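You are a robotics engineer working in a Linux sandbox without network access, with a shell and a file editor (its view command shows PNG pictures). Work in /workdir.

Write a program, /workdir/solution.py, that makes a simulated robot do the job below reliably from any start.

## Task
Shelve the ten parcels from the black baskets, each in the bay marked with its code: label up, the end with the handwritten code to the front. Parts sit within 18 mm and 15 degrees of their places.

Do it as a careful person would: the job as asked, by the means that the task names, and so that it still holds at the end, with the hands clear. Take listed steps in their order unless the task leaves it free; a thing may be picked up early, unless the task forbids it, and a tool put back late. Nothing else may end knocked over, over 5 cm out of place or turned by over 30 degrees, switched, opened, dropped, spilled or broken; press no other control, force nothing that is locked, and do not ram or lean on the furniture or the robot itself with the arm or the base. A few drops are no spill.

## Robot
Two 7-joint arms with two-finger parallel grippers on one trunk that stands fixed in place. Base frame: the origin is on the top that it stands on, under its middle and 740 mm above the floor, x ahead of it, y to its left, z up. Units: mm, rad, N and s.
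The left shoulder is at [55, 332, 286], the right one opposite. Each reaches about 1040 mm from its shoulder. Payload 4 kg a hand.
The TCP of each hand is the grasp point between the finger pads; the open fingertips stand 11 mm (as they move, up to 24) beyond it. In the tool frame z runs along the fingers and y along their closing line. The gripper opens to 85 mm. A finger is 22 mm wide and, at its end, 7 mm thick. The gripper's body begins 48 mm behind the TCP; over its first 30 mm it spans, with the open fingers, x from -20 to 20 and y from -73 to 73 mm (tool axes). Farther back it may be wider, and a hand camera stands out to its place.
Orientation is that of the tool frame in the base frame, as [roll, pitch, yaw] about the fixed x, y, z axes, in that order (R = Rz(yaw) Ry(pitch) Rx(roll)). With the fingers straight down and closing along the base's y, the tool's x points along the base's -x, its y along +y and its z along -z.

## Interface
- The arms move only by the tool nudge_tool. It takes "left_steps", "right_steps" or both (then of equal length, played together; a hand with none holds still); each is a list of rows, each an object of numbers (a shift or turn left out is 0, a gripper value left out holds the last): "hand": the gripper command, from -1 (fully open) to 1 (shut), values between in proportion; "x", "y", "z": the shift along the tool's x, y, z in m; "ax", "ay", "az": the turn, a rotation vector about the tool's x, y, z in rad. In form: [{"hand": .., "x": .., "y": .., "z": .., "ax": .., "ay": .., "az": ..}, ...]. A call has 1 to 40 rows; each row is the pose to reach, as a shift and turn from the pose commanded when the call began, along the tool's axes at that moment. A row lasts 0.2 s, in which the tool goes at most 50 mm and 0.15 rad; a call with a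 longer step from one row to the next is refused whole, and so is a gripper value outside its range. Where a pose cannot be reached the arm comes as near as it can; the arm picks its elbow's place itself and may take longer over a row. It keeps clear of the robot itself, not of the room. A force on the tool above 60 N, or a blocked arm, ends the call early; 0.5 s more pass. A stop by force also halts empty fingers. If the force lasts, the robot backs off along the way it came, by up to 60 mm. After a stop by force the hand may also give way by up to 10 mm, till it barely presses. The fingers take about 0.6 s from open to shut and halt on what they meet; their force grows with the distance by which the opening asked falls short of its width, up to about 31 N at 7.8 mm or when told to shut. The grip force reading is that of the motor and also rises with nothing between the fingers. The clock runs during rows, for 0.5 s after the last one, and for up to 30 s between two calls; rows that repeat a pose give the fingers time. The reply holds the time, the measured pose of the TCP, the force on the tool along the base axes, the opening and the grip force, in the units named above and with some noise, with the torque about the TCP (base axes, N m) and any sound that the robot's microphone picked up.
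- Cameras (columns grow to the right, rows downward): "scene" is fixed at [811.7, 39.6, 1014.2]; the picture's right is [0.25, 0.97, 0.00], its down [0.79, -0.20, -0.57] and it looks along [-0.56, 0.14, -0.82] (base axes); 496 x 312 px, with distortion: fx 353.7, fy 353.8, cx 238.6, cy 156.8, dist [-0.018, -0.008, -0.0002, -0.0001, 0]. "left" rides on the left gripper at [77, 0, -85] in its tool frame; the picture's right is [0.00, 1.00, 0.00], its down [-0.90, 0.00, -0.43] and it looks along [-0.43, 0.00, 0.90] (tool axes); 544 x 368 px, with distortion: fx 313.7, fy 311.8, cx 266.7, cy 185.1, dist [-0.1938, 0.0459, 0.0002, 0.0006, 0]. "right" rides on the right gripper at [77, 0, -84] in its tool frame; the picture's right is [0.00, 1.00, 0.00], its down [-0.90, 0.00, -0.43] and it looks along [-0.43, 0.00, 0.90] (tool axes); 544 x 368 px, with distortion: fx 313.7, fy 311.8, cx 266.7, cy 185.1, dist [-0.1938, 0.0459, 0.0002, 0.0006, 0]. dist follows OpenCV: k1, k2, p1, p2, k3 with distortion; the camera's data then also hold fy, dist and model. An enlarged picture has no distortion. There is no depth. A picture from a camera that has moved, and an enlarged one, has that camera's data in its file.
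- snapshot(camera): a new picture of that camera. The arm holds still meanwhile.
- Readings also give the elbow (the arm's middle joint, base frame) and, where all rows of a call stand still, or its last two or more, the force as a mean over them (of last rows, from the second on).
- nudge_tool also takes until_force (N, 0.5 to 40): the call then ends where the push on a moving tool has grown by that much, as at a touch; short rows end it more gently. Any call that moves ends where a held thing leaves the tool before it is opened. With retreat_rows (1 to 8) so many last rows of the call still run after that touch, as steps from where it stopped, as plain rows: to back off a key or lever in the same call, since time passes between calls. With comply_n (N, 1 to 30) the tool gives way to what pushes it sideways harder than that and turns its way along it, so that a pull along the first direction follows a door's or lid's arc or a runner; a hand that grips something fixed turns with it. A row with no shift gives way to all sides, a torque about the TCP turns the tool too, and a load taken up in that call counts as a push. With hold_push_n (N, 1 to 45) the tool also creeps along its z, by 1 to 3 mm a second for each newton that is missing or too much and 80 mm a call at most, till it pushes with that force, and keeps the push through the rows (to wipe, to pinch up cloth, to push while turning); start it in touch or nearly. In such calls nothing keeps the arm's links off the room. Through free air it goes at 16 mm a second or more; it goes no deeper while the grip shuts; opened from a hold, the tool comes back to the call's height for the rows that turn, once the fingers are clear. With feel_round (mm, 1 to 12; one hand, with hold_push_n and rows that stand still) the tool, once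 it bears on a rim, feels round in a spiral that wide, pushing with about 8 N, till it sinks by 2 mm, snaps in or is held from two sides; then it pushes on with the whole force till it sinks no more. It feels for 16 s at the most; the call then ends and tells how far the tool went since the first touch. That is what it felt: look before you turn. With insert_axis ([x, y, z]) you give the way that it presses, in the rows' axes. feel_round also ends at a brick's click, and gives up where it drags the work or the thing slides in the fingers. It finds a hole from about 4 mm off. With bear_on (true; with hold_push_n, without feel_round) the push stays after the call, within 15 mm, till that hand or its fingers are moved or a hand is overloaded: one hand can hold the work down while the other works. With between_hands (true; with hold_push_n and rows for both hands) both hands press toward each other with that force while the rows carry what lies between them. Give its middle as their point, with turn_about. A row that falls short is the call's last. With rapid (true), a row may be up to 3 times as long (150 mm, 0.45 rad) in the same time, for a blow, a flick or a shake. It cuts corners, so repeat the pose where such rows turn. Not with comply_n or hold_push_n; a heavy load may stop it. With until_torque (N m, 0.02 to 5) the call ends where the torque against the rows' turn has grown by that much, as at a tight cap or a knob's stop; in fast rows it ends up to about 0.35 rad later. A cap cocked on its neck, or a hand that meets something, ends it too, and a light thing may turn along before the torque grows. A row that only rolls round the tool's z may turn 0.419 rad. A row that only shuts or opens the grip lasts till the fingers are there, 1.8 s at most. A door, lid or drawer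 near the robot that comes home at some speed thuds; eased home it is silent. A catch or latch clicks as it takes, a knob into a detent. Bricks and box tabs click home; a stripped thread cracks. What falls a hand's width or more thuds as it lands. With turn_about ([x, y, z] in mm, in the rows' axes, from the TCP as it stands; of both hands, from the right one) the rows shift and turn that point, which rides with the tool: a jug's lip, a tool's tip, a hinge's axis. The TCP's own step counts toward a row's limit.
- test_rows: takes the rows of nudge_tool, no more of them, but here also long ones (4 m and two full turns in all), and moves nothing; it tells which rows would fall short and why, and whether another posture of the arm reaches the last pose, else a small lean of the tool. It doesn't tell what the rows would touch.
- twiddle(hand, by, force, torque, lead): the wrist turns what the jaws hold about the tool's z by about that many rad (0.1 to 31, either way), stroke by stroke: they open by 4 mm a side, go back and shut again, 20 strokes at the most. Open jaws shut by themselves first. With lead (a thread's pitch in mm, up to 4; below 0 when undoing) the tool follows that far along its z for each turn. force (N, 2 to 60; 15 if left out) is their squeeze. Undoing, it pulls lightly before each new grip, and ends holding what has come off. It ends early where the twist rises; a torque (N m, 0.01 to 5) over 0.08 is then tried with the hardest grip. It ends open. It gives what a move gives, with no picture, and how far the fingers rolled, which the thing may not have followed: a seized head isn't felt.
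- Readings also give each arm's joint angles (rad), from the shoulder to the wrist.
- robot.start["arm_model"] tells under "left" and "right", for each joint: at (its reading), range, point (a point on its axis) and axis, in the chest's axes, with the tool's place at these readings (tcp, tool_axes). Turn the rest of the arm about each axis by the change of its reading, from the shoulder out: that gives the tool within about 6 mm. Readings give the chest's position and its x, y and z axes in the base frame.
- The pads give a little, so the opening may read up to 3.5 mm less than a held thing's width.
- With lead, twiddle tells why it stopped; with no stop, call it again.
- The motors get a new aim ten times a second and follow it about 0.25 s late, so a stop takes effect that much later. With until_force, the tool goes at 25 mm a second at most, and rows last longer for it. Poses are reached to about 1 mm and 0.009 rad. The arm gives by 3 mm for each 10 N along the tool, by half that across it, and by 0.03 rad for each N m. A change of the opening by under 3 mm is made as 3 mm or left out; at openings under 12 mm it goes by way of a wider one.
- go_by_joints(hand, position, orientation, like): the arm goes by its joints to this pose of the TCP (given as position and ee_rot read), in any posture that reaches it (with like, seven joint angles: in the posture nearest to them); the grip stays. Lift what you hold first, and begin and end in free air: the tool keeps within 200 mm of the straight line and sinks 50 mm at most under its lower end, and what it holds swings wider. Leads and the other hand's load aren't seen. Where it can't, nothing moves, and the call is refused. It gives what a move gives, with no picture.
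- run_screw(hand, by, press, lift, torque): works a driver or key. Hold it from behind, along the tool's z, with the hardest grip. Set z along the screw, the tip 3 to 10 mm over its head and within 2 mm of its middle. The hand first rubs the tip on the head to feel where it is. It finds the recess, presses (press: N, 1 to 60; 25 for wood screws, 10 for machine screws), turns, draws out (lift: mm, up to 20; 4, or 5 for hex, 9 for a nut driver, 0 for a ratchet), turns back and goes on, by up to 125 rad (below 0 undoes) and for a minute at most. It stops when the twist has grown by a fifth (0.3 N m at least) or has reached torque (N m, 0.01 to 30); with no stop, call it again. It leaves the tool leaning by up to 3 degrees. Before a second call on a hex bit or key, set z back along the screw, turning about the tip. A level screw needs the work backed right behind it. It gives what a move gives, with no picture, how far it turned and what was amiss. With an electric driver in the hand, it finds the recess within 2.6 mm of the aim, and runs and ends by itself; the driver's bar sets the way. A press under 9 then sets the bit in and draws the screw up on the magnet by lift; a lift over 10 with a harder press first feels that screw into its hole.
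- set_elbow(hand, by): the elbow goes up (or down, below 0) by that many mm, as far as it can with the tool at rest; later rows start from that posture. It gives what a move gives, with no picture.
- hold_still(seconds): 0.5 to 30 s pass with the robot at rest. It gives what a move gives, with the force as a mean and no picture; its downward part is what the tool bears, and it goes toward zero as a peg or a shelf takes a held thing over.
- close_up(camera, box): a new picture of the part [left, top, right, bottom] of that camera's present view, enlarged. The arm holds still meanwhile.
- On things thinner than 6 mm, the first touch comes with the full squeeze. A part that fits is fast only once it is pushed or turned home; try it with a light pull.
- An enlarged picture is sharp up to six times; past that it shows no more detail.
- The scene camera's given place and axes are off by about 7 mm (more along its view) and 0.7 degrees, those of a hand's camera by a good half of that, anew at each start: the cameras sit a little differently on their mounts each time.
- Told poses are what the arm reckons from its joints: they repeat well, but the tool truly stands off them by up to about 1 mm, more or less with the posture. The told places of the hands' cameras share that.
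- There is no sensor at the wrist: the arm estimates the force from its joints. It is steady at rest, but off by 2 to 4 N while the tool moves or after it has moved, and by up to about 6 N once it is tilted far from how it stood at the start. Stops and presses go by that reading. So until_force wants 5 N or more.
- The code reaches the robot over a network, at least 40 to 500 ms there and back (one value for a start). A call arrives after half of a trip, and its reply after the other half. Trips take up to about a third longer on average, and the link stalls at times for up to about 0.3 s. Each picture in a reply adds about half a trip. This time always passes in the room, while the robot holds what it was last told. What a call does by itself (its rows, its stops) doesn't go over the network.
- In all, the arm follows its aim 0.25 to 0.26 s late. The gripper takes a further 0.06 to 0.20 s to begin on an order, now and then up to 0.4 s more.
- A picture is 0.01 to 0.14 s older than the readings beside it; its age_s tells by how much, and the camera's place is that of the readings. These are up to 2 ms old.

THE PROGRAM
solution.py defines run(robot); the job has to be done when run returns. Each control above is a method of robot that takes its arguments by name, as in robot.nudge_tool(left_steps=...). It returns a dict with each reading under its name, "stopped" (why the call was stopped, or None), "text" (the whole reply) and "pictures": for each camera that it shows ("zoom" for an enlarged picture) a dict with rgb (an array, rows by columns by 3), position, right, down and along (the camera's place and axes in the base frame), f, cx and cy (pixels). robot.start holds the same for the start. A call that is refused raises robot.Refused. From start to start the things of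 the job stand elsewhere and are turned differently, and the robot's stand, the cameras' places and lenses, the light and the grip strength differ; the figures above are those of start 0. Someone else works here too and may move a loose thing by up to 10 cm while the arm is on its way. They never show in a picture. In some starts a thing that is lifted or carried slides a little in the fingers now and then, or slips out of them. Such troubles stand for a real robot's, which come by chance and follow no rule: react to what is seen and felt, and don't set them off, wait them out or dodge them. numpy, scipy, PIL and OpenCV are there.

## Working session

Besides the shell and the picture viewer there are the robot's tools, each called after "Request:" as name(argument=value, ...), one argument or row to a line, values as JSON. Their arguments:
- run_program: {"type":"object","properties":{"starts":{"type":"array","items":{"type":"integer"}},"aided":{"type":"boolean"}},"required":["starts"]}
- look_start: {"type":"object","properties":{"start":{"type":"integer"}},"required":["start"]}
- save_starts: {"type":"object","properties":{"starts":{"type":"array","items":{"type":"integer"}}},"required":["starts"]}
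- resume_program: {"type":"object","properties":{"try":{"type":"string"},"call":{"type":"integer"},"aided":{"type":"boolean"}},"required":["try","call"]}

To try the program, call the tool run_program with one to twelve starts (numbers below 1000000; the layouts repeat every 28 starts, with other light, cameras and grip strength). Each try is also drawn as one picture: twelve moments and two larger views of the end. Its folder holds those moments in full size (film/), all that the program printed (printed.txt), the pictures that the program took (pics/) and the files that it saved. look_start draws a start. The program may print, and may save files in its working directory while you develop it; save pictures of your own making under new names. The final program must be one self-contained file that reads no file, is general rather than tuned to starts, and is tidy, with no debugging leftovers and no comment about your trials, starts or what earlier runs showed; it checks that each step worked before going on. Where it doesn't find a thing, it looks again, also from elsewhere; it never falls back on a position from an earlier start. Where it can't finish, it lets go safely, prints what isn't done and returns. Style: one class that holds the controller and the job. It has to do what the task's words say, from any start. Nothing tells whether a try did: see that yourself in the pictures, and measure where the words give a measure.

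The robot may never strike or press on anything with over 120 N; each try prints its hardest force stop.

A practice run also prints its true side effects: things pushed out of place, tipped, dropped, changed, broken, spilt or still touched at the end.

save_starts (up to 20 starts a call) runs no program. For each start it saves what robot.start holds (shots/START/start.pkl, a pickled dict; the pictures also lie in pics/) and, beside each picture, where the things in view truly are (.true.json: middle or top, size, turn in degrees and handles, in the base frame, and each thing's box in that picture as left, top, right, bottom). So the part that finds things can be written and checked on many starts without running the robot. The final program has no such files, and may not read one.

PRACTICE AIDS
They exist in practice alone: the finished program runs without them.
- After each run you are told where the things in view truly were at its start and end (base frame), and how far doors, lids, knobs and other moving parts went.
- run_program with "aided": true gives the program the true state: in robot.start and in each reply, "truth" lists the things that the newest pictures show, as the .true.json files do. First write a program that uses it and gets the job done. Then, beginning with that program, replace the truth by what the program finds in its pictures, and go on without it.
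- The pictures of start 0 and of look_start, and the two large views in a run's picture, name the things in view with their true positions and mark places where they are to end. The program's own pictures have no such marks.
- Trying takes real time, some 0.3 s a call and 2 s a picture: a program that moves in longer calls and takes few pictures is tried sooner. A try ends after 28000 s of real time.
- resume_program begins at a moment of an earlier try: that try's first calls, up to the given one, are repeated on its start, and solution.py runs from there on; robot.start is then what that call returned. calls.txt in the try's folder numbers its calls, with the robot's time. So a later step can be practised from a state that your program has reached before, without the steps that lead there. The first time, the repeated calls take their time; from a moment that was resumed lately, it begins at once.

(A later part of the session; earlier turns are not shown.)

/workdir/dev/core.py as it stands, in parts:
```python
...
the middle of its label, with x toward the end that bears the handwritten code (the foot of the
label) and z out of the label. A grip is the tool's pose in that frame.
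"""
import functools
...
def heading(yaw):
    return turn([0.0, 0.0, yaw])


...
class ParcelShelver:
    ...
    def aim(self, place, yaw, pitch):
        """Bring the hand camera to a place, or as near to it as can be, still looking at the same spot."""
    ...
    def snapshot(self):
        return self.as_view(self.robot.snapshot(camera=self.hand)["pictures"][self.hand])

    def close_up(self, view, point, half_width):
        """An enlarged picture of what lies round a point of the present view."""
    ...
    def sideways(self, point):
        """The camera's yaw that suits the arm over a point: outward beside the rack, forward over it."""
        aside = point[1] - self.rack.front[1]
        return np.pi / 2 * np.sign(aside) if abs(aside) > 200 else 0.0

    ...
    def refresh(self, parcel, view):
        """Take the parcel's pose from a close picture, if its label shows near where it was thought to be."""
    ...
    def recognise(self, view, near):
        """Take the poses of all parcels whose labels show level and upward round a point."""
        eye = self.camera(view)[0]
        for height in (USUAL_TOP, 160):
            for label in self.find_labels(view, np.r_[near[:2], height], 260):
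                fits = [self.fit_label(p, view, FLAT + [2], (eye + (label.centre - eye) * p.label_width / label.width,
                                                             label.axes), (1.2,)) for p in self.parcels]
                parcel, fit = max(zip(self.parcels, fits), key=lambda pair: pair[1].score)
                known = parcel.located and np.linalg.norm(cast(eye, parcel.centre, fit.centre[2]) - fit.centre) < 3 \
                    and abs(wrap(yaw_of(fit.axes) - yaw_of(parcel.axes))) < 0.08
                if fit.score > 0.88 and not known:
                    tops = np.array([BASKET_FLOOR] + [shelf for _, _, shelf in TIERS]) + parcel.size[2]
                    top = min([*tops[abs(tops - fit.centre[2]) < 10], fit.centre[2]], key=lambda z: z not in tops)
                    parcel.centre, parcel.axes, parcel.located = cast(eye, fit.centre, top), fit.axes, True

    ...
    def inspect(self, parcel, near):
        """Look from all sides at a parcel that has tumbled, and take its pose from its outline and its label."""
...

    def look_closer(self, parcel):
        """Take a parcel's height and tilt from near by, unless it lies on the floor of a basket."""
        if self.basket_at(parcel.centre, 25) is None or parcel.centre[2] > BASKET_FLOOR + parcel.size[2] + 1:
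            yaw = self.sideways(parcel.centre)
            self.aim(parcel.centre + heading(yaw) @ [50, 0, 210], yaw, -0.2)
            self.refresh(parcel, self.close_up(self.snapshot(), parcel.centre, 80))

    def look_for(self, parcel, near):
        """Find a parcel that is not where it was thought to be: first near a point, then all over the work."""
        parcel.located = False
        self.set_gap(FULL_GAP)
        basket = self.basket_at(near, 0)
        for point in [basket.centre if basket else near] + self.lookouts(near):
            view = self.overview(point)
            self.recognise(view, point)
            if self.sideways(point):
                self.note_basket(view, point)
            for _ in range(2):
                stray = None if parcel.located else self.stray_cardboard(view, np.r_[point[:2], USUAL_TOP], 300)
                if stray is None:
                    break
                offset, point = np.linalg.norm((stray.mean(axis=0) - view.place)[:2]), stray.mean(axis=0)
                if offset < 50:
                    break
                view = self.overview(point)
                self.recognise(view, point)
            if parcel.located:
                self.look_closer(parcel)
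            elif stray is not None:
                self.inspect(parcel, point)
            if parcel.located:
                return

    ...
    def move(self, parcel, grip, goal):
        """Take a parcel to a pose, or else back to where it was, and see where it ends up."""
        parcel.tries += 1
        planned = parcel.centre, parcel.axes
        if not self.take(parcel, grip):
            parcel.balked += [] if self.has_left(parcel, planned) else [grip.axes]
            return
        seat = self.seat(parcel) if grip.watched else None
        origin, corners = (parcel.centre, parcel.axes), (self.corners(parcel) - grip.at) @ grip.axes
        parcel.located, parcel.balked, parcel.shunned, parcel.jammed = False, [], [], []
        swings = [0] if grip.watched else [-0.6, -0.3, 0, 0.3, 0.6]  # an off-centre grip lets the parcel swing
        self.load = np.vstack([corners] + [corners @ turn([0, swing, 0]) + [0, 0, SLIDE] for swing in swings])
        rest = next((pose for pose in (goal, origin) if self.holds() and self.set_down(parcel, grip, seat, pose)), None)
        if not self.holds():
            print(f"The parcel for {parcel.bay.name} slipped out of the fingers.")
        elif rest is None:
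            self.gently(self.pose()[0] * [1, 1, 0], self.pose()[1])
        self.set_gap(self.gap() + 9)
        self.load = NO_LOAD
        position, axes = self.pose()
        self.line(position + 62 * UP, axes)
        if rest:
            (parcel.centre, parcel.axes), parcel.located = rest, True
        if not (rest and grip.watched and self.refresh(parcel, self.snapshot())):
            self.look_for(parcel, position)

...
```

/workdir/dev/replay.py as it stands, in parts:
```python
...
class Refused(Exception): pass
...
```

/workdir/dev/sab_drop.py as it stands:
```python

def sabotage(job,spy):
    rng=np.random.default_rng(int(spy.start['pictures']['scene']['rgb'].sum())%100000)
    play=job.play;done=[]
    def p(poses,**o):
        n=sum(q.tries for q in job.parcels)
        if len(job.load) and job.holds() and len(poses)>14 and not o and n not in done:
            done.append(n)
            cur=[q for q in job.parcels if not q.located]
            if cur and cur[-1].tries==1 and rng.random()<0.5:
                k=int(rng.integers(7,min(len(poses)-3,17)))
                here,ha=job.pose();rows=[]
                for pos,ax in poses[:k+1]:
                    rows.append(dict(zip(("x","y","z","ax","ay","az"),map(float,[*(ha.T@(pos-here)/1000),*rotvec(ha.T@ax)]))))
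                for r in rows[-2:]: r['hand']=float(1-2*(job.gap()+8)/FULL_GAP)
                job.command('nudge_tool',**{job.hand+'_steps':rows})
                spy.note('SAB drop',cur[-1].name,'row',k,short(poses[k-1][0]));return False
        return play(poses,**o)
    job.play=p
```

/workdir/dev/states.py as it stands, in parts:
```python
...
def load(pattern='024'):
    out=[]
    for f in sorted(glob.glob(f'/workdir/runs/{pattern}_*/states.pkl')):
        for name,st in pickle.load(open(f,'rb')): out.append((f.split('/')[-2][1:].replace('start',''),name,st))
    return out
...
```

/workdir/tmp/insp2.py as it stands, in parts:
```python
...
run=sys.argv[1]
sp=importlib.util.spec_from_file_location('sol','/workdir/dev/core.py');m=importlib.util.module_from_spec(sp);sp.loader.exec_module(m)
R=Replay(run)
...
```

View /workdir/tmp/a.png

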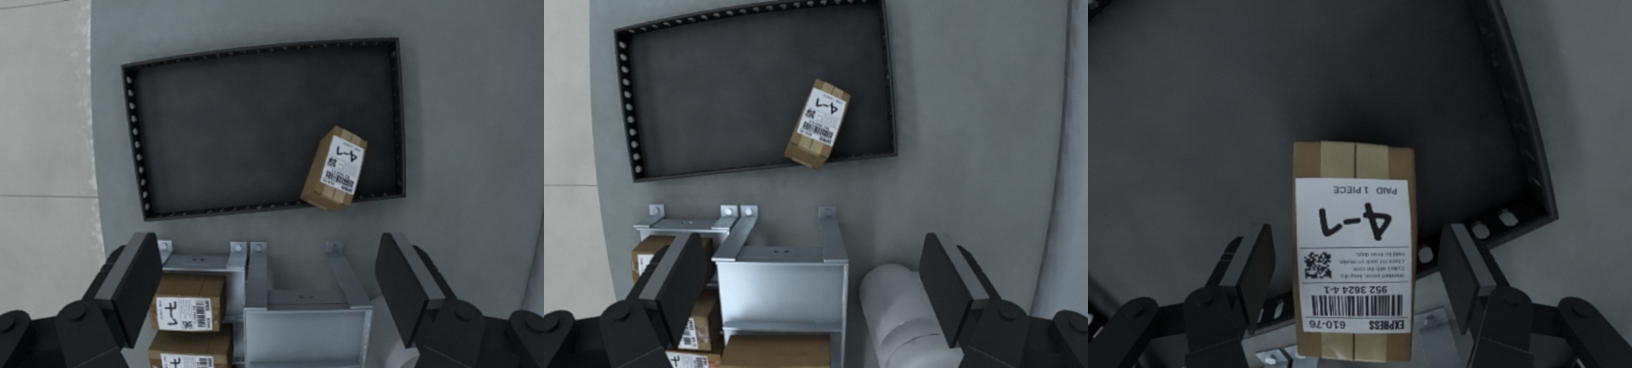

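```bash
cd /workdir && python3 - <<'E'
s=open('dev/core.py').read()
old=s[s.index("    def look_closer(self, parcel):"):s.index("    def look_for(self, parcel, near):")]
new='''    def look_closer(self, parcel):
        """Take a parcel's height and tilt from near by: from its label alone, or else from all sides."""
        yaw = self.sideways(parcel.centre)
        self.aim(parcel.centre + heading(yaw) @ [50, 0, 210], yaw, -0.2)
        if not self.refresh(parcel, self.close_up(self.snapshot(), parcel.centre, 80)):
            parcel.located = False
            self.inspect(parcel, parcel.centre)

'''
s=s.replace(old,new)
open('dev/core.py','w').write(s)
E
cat > dev/resume.py <<'E'

# ---- development: replay the first calls of an earlier try, then go on live
class Resumed:
    def __init__(s,robot):
        s.r=robot;s.Refused=robot.Refused;s.start,calls=pickle.load(open(f'/workdir/runs/{FROM}/calls.pkl','rb'));s.calls=calls;s.i=0;s.n=0
    def __getattr__(s,name):
        def call(**kw):
            if s.n>=UPTO: return getattr(s.r,name)(**kw)
            c=s.calls[s.i];s.i+=1
            assert c[0]==name,(s.i,c[0],name)
            if isinstance(c[2],tuple): raise s.Refused(*c[2])
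            s.n+=1
            return c[2]
        return call
_run=run
def run(robot): _run(Resumed(robot))
E
(cat dev/core.py dev/dbg.py dev/resume.py; echo "FROM,UPTO='027_start59',205") > solution.py; grep -n "look_for" runs/027_start59/trace.txt | head -3 | cut -c1-100
```

```text
301:look_for P4-1[167.2, -590.0, 38.0]R[0.0, 0.0, -111.5] -> None cpu9
314:look_for P4-1[167.0, -590.0, 37.2]R[0.0, 0.0, -111.6] -> None cpu9
328:look_for P4-1[167.0, -589.9, 38.1]R[0.0, 0.0, -111.4] -> None cpu9
```

Request:
resume_program(
  try="027_start59",
  call=205,
)

```text
start 59: the program ran to its end; ended at 481 s after 26 calls; force stops 0; side effects: none; picture: runs/028_start59/film.png
truly, at the start (base frame, mm): coded parcel middle [364.0, -651.0, 35.0], turned -69.0 degrees; coded parcel middle [369.0, -568.0, 28.0], turned -87.0 degrees; coded parcel middle [257.0, -630.0, 39.0], turned -171.0 degrees; coded parcel middle [150.0, -686.0, 32.0], turned -80.0 degrees; coded parcel middle [139.0, -594.0, 27.0], turned 94.0 degrees; coded parcel middle [387.0, 48.0, 37.0], turned -103.0 degrees; coded parcel middle [413.0, 137.0, 33.0], turned 71.0 degrees; coded parcel middle [309.0, 106.0, 30.0], turned 165.0 degrees; coded parcel middle [165.0, 108.0, 36.0], turned 78.0 degrees; coded parcel middle [165.0, 204.0, 26.0], turned -22.0 degrees; sorting basket middle [257.0, -628.0, 17.0], turned 96.0 degrees; sorting basket middle [287.0, 123.0, 17.0], turned 75.0 degrees
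truly, at the end (base frame, mm): coded parcel middle [216.0, -251.0, 166.0], turned 90.0 degrees; coded parcel middle [359.0, -93.0, 64.0], turned 90.0 degrees; coded parcel middle [357.0, -328.0, 75.0], turned 89.0 degrees; coded parcel middle [218.0, -406.0, 163.0], turned 89.0 degrees; coded parcel middle [356.0, -250.0, 63.0], turned 90.0 degrees; coded parcel middle [216.0, -94.0, 168.0], turned 90.0 degrees; coded parcel middle [358.0, -406.0, 69.0], turned 89.0 degrees; coded parcel middle [215.0, -328.0, 161.0], turned 92.0 degrees; coded parcel middle [357.0, -172.0, 72.0], turned 90.0 degrees; coded parcel middle [216.0, -172.0, 157.0], turned 89.0 degrees; sorting basket middle [257.0, -628.0, 17.0], turned 96.0 degrees
The parcel for bay 1 of tier 2 slipped out of the fingers.
tries 11
```

```bash
cd /workdir && sed -n '277,$p' runs/028_start59/trace.txt | sed -E 's/ q \[[^]]*\] ex [-0-9.]+//' | cut -c1-170 | grep -v "snapshot\|close_up\|nudge" | head -30; grep -c "" runs/027_*/trace.txt | head -3; grep -h "^look_for" runs/02[1-3]_*/trace.txt runs/027_*/trace.txt | wc -l
```

```text
refresh P7-4[356.9, -171.0, 104.3]R[0.0, 0.0, 0.6] -> True 
plan -> (P4-1[149.3, -686.2, 59.5]R[0.0, 0.0, -168.0] {at=[0.0, 0.0, -8.1] axes=R[180.0, 0.0, 0.0] width=47.46 gap=67.46 aside=0 cost=0.30 watched=True} ([218.5, -406.5, 
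refresh P4-1[149.4, -686.4, 59.7]R[0.0, 0.0, -168.2] -> True 
take P4-1[149.4, -686.4, 59.7]R[0.0, 0.0, -168.2] -> True 
seat P4-1[149.4, -686.4, 59.7]R[0.0, 0.0, -168.2] -> ([-1.1, -0.1, -6.5] R[-180.0, -0.6, 0.1]) 
set_down P4-1[149.4, -686.4, 59.7]R[0.0, 0.0, -168.2]? -> False 
find_basket view -> {centre=[255.3, -627.5, 34.0] yaw=0.10 sure=True} 
stray_cardboard view -> arr657 
refresh P4-1[168.3, -589.5, 73.0]R[0.7, 24.6, -110.7] -> True 
look_for P4-1[168.3, -589.5, 73.0]R[0.7, 24.6, -110.7] -> None cpu9
plan -> (P4-1[168.3, -589.5, 73.0]R[0.7, 24.6, -110.7] {at=[0.0, 0.0, -8.1] axes=R[180.0, 0.0, 0.0] width=47.46 gap=67.46 aside=0 cost=0.30 watched=True} ([218.5, -406.5,
refresh P4-1[168.3, -589.4, 72.7]R[0.6, 24.5, -110.5] -> True 
take P4-1[168.3, -589.4, 72.7]R[0.6, 24.5, -110.5] -> True 
seat P4-1[168.3, -589.4, 72.7]R[0.6, 24.5, -110.5] -> ([-0.7, 0.1, -6.9] R[-180.0, -0.4, 0.2]) 
seat P4-1[168.3, -589.4, 72.7]R[0.6, 24.5, -110.5]? -> ([-0.7, 0.0, -6.4] R[180.0, -0.6, -0.2]) 
set_down P4-1[168.3, -589.4, 72.7]R[0.6, 24.5, -110.5]? -> True 
refresh P4-1[217.8, -406.0, 190.9]R[0.0, 0.0, 0.9] -> True 
check_rack -> None 
runs/027_start51/trace.txt:425
runs/027_start52/trace.txt:528
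runs/027_start53/trace.txt:310
77
```

```bash
cd /workdir && python3 - <<'E'
s=open('dev/core.py').read()
old="""                    top = min([*tops[abs(tops - fit.centre[2]) < 10], fit.centre[2]], key=lambda z: z not in tops)
"""
new="""                    top = next((z for z in tops if abs(z - fit.centre[2]) < 10), max(fit.centre[2], tops[0]))
"""
assert old in s; s=s.replace(old,new)
open('dev/core.py','w').write(s)
E
cp dev/core.py dev/core_v4b.py; (cat dev/core.py dev/dbg.py dev/sab_drop.py; cat <<'E'
import builtins
def print(*a,**k):
    if 'file' in k or not str(a[0]).startswith('The parcel'): builtins.print(*a,**k)
E
) > solution.py; python3 -c "import ast;ast.parse(open('solution.py').read())"
```

```text
(no output)
```

Request:
run_program(
  starts=[7,9,11,15,19,22],
)

```text
start 7: the program ran to its end; ended at 817 s after 362 calls; force stops 0; side effects: none; picture: runs/029_start7/film.png
truly, at the start (base frame, mm): coded parcel middle [392.0, -699.0, 35.0], turned 90.0 degrees; coded parcel middle [398.0, -606.0, 28.0], turned -95.0 degrees; coded parcel middle [279.0, -633.0, 39.0], turned -17.0 degrees; coded parcel middle [165.0, -693.0, 32.0], turned -88.0 degrees; coded parcel middle [167.0, -600.0, 27.0], turned 86.0 degrees; coded parcel middle [408.0, -8.0, 37.0], turned -89.0 degrees; coded parcel middle [412.0, 85.0, 33.0], turned 85.0 degrees; coded parcel middle [293.0, 38.0, 30.0], turned 2.0 degrees; coded parcel middle [178.0, -4.0, 36.0], turned 92.0 degrees; coded parcel middle [179.0, 89.0, 26.0], turned -95.0 degrees; sorting basket middle [280.0, -650.0, 17.0], turned 88.0 degrees; sorting basket middle [293.0, 40.0, 17.0], turned 89.0 degrees
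truly, at the end (base frame, mm): coded parcel middle [215.0, -300.0, 166.0], turned 88.0 degrees; coded parcel middle [357.0, -144.0, 64.0], turned 91.0 degrees; coded parcel middle [356.0, -378.0, 75.0], turned 90.0 degrees; coded parcel middle [218.0, -456.0, 163.0], turned 89.0 degrees; coded parcel middle [355.0, -300.0, 63.0], turned 92.0 degrees; coded parcel middle [216.0, -144.0, 168.0], turned 90.0 degrees; coded parcel middle [359.0, -456.0, 69.0], turned 89.0 degrees; coded parcel middle [214.0, -378.0, 161.0], turned 92.0 degrees; coded parcel middle [358.0, -222.0, 72.0], turned 90.0 degrees; coded parcel middle [217.0, -222.0, 157.0], turned 88.0 degrees; sorting basket middle [280.0, -650.0, 17.0], turned 88.0 degrees
tries 18

start 9: the program ran to its end; ended at 924 s after 472 calls; force stops 0; side effects: coded was dropped, not set down; coded was dropped, not set down; coded was dropped, not set down; coded was dropped, not set down; coded was dropped, not set down; picture: runs/029_start9/film.png
truly, at the start (base frame, mm): coded parcel middle [315.0, -768.0, 35.0], turned 100.0 degrees; coded parcel middle [305.0, -675.0, 28.0], turned -85.0 degrees; coded parcel middle [196.0, -741.0, 39.0], turned -169.0 degrees; coded parcel middle [90.0, -801.0, 32.0], turned -78.0 degrees; coded parcel middle [76.0, -709.0, 27.0], turned 96.0 degrees; coded parcel middle [365.0, -21.0, 37.0], turned 67.0 degrees; coded parcel middle [387.0, 80.0, 33.0], turned 98.0 degrees; coded parcel middle [266.0, -11.0, 30.0], turned -172.0 degrees; coded parcel middle [172.0, -66.0, 36.0], turned 108.0 degrees; coded parcel middle [158.0, 34.0, 26.0], turned -82.0 degrees; sorting basket middle [195.0, -739.0, 17.0], turned 98.0 degrees; sorting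 basket middle [281.0, 11.0, 17.0], turned 102.0 degrees
truly, at the end (base frame, mm): coded parcel middle [215.0, -349.0, 166.0], turned 89.0 degrees; coded parcel middle [214.0, -587.0, 23.0], turned 41.0 degrees; coded parcel middle [356.0, -427.0, 75.0], turned 90.0 degrees; coded parcel middle [220.0, -505.0, 163.0], turned 89.0 degrees; coded parcel middle [357.0, -349.0, 63.0], turned 91.0 degrees; coded parcel middle [217.0, -194.0, 168.0], turned 90.0 degrees; coded parcel middle [359.0, -505.0, 69.0], turned 88.0 degrees; coded parcel middle [215.0, -428.0, 161.0], turned 90.0 degrees; coded parcel middle [358.0, -271.0, 72.0], turned 90.0 degrees; coded parcel middle [219.0, -271.0, 157.0], turned 88.0 degrees; sorting basket middle [195.0, -739.0, 17.0], turned 98.0 degrees
Not done: the parcel for bay 5 of tier 1 is not in its place.
tries 19

start 11: the program ran to its end; ended at 2394 s after 1065 calls; force stops 0; side effects: coded was dropped, not set down; coded was dropped, not set down; coded was dropped, not set down; coded was dropped, not set down; coded was dropped, not set down; picture: runs/029_start11/film.png
truly, at the start (base frame, mm): coded parcel middle [375.0, -194.0, 35.0], turned 80.0 degrees; coded parcel middle [397.0, -103.0, 28.0], turned -105.0 degrees; coded parcel middle [272.0, -128.0, 39.0], turned 171.0 degrees; coded parcel middle [152.0, -148.0, 32.0], turned -98.0 degrees; coded parcel middle [171.0, -57.0, 27.0], turned 76.0 degrees; coded parcel middle [315.0, 545.0, 37.0], turned -96.0 degrees; coded parcel middle [311.0, 654.0, 33.0], turned 73.0 degrees; coded parcel middle [206.0, 605.0, 30.0], turned -5.0 degrees; coded parcel middle [88.0, 576.0, 36.0], turned 85.0 degrees; coded parcel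 middle [126.0, 665.0, 26.0], turned -159.0 degrees; sorting basket middle [207.0, 607.0, 17.0], turned 82.0 degrees; sorting basket middle [272.0, -126.0, 17.0], turned 78.0 degrees
truly, at the end (base frame, mm): coded parcel middle [217.0, 249.0, 166.0], turned 89.0 degrees; coded parcel middle [359.0, 406.0, 64.0], turned 91.0 degrees; coded parcel middle [358.0, 173.0, 75.0], turned 89.0 degrees; coded parcel middle [218.0, 93.0, 163.0], turned 89.0 degrees; coded parcel middle [356.0, 250.0, 63.0], turned 90.0 degrees; coded parcel middle [217.0, 406.0, 168.0], turned 89.0 degrees; coded parcel middle [359.0, 94.0, 69.0], turned 88.0 degrees; coded parcel middle [216.0, 172.0, 161.0], turned 90.0 degrees; coded parcel middle [359.0, 328.0, 72.0], turned 90.0 degrees; coded parcel middle [217.0, 328.0, 157.0], turned 90.0 degrees; sorting basket middle [207.0, 606.0, 17.0], turned 82.0 degrees; label feeder middle [194.0, -925.0, 38.0], turned 90.0 degrees
tries 41

start 15: the program ran to its end; ended at 1843 s after 727 calls; force stops 0; side effects: coded on the floor; coded was dropped, not set down; coded was dropped, not set down; coded was dropped, not set down; picture: runs/029_start15/film.png
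truly, at the start (base frame, mm): coded parcel middle [323.0, -741.0, 35.0], turned 93.0 degrees; coded parcel middle [327.0, -636.0, 28.0], turned -94.0 degrees; coded parcel middle [208.0, -700.0, 39.0], turned -176.0 degrees; coded parcel middle [96.0, -748.0, 32.0], turned -85.0 degrees; coded parcel middle [94.0, -655.0, 27.0], turned 89.0 degrees; coded parcel middle [379.0, -40.0, 37.0], turned -87.0 degrees; coded parcel middle [354.0, 63.0, 33.0], turned -72.0 degrees; coded parcel middle [262.0, 2.0, 30.0], turned 4.0 degrees; coded parcel middle [149.0, -45.0, 36.0], turned 94.0 degrees; coded parcel middle [146.0, 48.0, 26.0], turned -93.0 degrees; sorting basket middle [208.0, -698.0, 17.0], turned 91.0 degrees; sorting basket middle [262.0, 4.0, 17.0], turned 91.0 degrees
truly, at the end (base frame, mm): coded parcel middle [215.0, -350.0, 166.0], turned 90.0 degrees; coded parcel middle [328.0, -578.0, 51.0], turned -90.0 degrees; coded parcel middle [357.0, -428.0, 75.0], turned 90.0 degrees; coded parcel middle [218.0, -507.0, 163.0], turned 90.0 degrees; coded parcel middle [357.0, -349.0, 63.0], turned 92.0 degrees; coded parcel middle [217.0, -194.0, 168.0], turned 90.0 degrees; coded parcel middle [356.0, -506.0, 69.0], turned 89.0 degrees; coded parcel middle [218.0, -427.0, 161.0], turned 90.0 degrees; coded parcel middle [216.0, -272.0, 157.0], turned 88.0 degrees; sorting basket middle [207.0, -702.0, 17.0], turned 90.0 degrees
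Not done: the parcel for bay 4 of tier 1 is not in its place.
Not done: the parcel for bay 5 of tier 1 is not in its place.
tries 23

start 19: the program ran to its end; ended at 1070 s after 525 calls; force stops 0; side effects: none; picture: runs/029_start19/film.png
truly, at the start (base frame, mm): coded parcel middle [390.0, -707.0, 35.0], turned 93.0 degrees; coded parcel middle [392.0, -614.0, 28.0], turned -92.0 degrees; coded parcel middle [276.0, -666.0, 39.0], turned -176.0 degrees; coded parcel middle [190.0, -718.0, 32.0], turned 166.0 degrees; coded parcel middle [161.0, -620.0, 27.0], turned 89.0 degrees; coded parcel middle [382.0, 15.0, 37.0], turned -88.0 degrees; coded parcel middle [384.0, 108.0, 33.0], turned 86.0 degrees; coded parcel middle [266.0, 60.0, 30.0], turned 3.0 degrees; coded parcel middle [152.0, 16.0, 36.0], turned 93.0 degrees; coded parcel middle [151.0, 109.0, 26.0], turned -94.0 degrees; sorting basket middle [275.0, -664.0, 17.0], turned 91.0 degrees; sorting basket middle [266.0, 62.0, 17.0], turned 90.0 degrees
truly, at the end (base frame, mm): coded parcel middle [216.0, -299.0, 166.0], turned 90.0 degrees; coded parcel middle [360.0, -143.0, 64.0], turned 91.0 degrees; coded parcel middle [356.0, -377.0, 75.0], turned 89.0 degrees; coded parcel middle [219.0, -455.0, 163.0], turned 90.0 degrees; coded parcel middle [356.0, -300.0, 63.0], turned 91.0 degrees; coded parcel middle [216.0, -144.0, 168.0], turned 89.0 degrees; coded parcel middle [359.0, -455.0, 69.0], turned 90.0 degrees; coded parcel middle [216.0, -378.0, 161.0], turned 90.0 degrees; coded parcel middle [356.0, -221.0, 72.0], turned 90.0 degrees; coded parcel middle [218.0, -222.0, 157.0], turned 89.0 degrees; sorting basket middle [275.0, -665.0, 17.0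], turned 91.0 degrees
tries 24

start 22: the program ran to its end; ended at 826 s after 377 calls; force stops 0; side effects: coded was dropped, not set down; coded was dropped, not set down; coded was dropped, not set down; coded was dropped, not set down; coded was dropped, not set down; picture: runs/029_start22/film.png
truly, at the start (base frame, mm): coded parcel middle [315.0, -746.0, 35.0], turned 88.0 degrees; coded parcel middle [325.0, -653.0, 28.0], turned -97.0 degrees; coded parcel middle [204.0, -694.0, 39.0], turned 179.0 degrees; coded parcel middle [72.0, -747.0, 32.0], turned 83.0 degrees; coded parcel middle [94.0, -638.0, 27.0], turned 84.0 degrees; coded parcel middle [377.0, -27.0, 37.0], turned -96.0 degrees; coded parcel middle [357.0, 68.0, 33.0], turned 1.0 degrees; coded parcel middle [268.0, 33.0, 30.0], turned -5.0 degrees; coded parcel middle [149.0, 5.0, 36.0], turned 85.0 degrees; coded parcel middle [153.0, 102.0, 26.0], turned -22.0 degrees; sorting basket middle [204.0, -692.0, 17.0], turned 86.0 degrees; sorting basket middle [268.0, 35.0, 17.0], turned 82.0 degrees
truly, at the end (base frame, mm): coded parcel middle [216.0, -351.0, 166.0], turned 89.0 degrees; coded parcel middle [360.0, -195.0, 64.0], turned 91.0 degrees; coded parcel middle [357.0, -429.0, 75.0], turned 89.0 degrees; coded parcel middle [219.0, -506.0, 163.0], turned 89.0 degrees; coded parcel middle [357.0, -350.0, 63.0], turned 91.0 degrees; coded parcel middle [217.0, -195.0, 168.0], turned 90.0 degrees; coded parcel middle [361.0, -506.0, 69.0], turned 90.0 degrees; coded parcel middle [216.0, -428.0, 161.0], turned 90.0 degrees; coded parcel middle [359.0, -272.0, 72.0], turned 90.0 degrees; coded parcel middle [219.0, -272.0, 157.0], turned 90.0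 degrees; sorting basket middle [204.0, -692.0, 17.0], turned 86.0 degrees
tries 19
```

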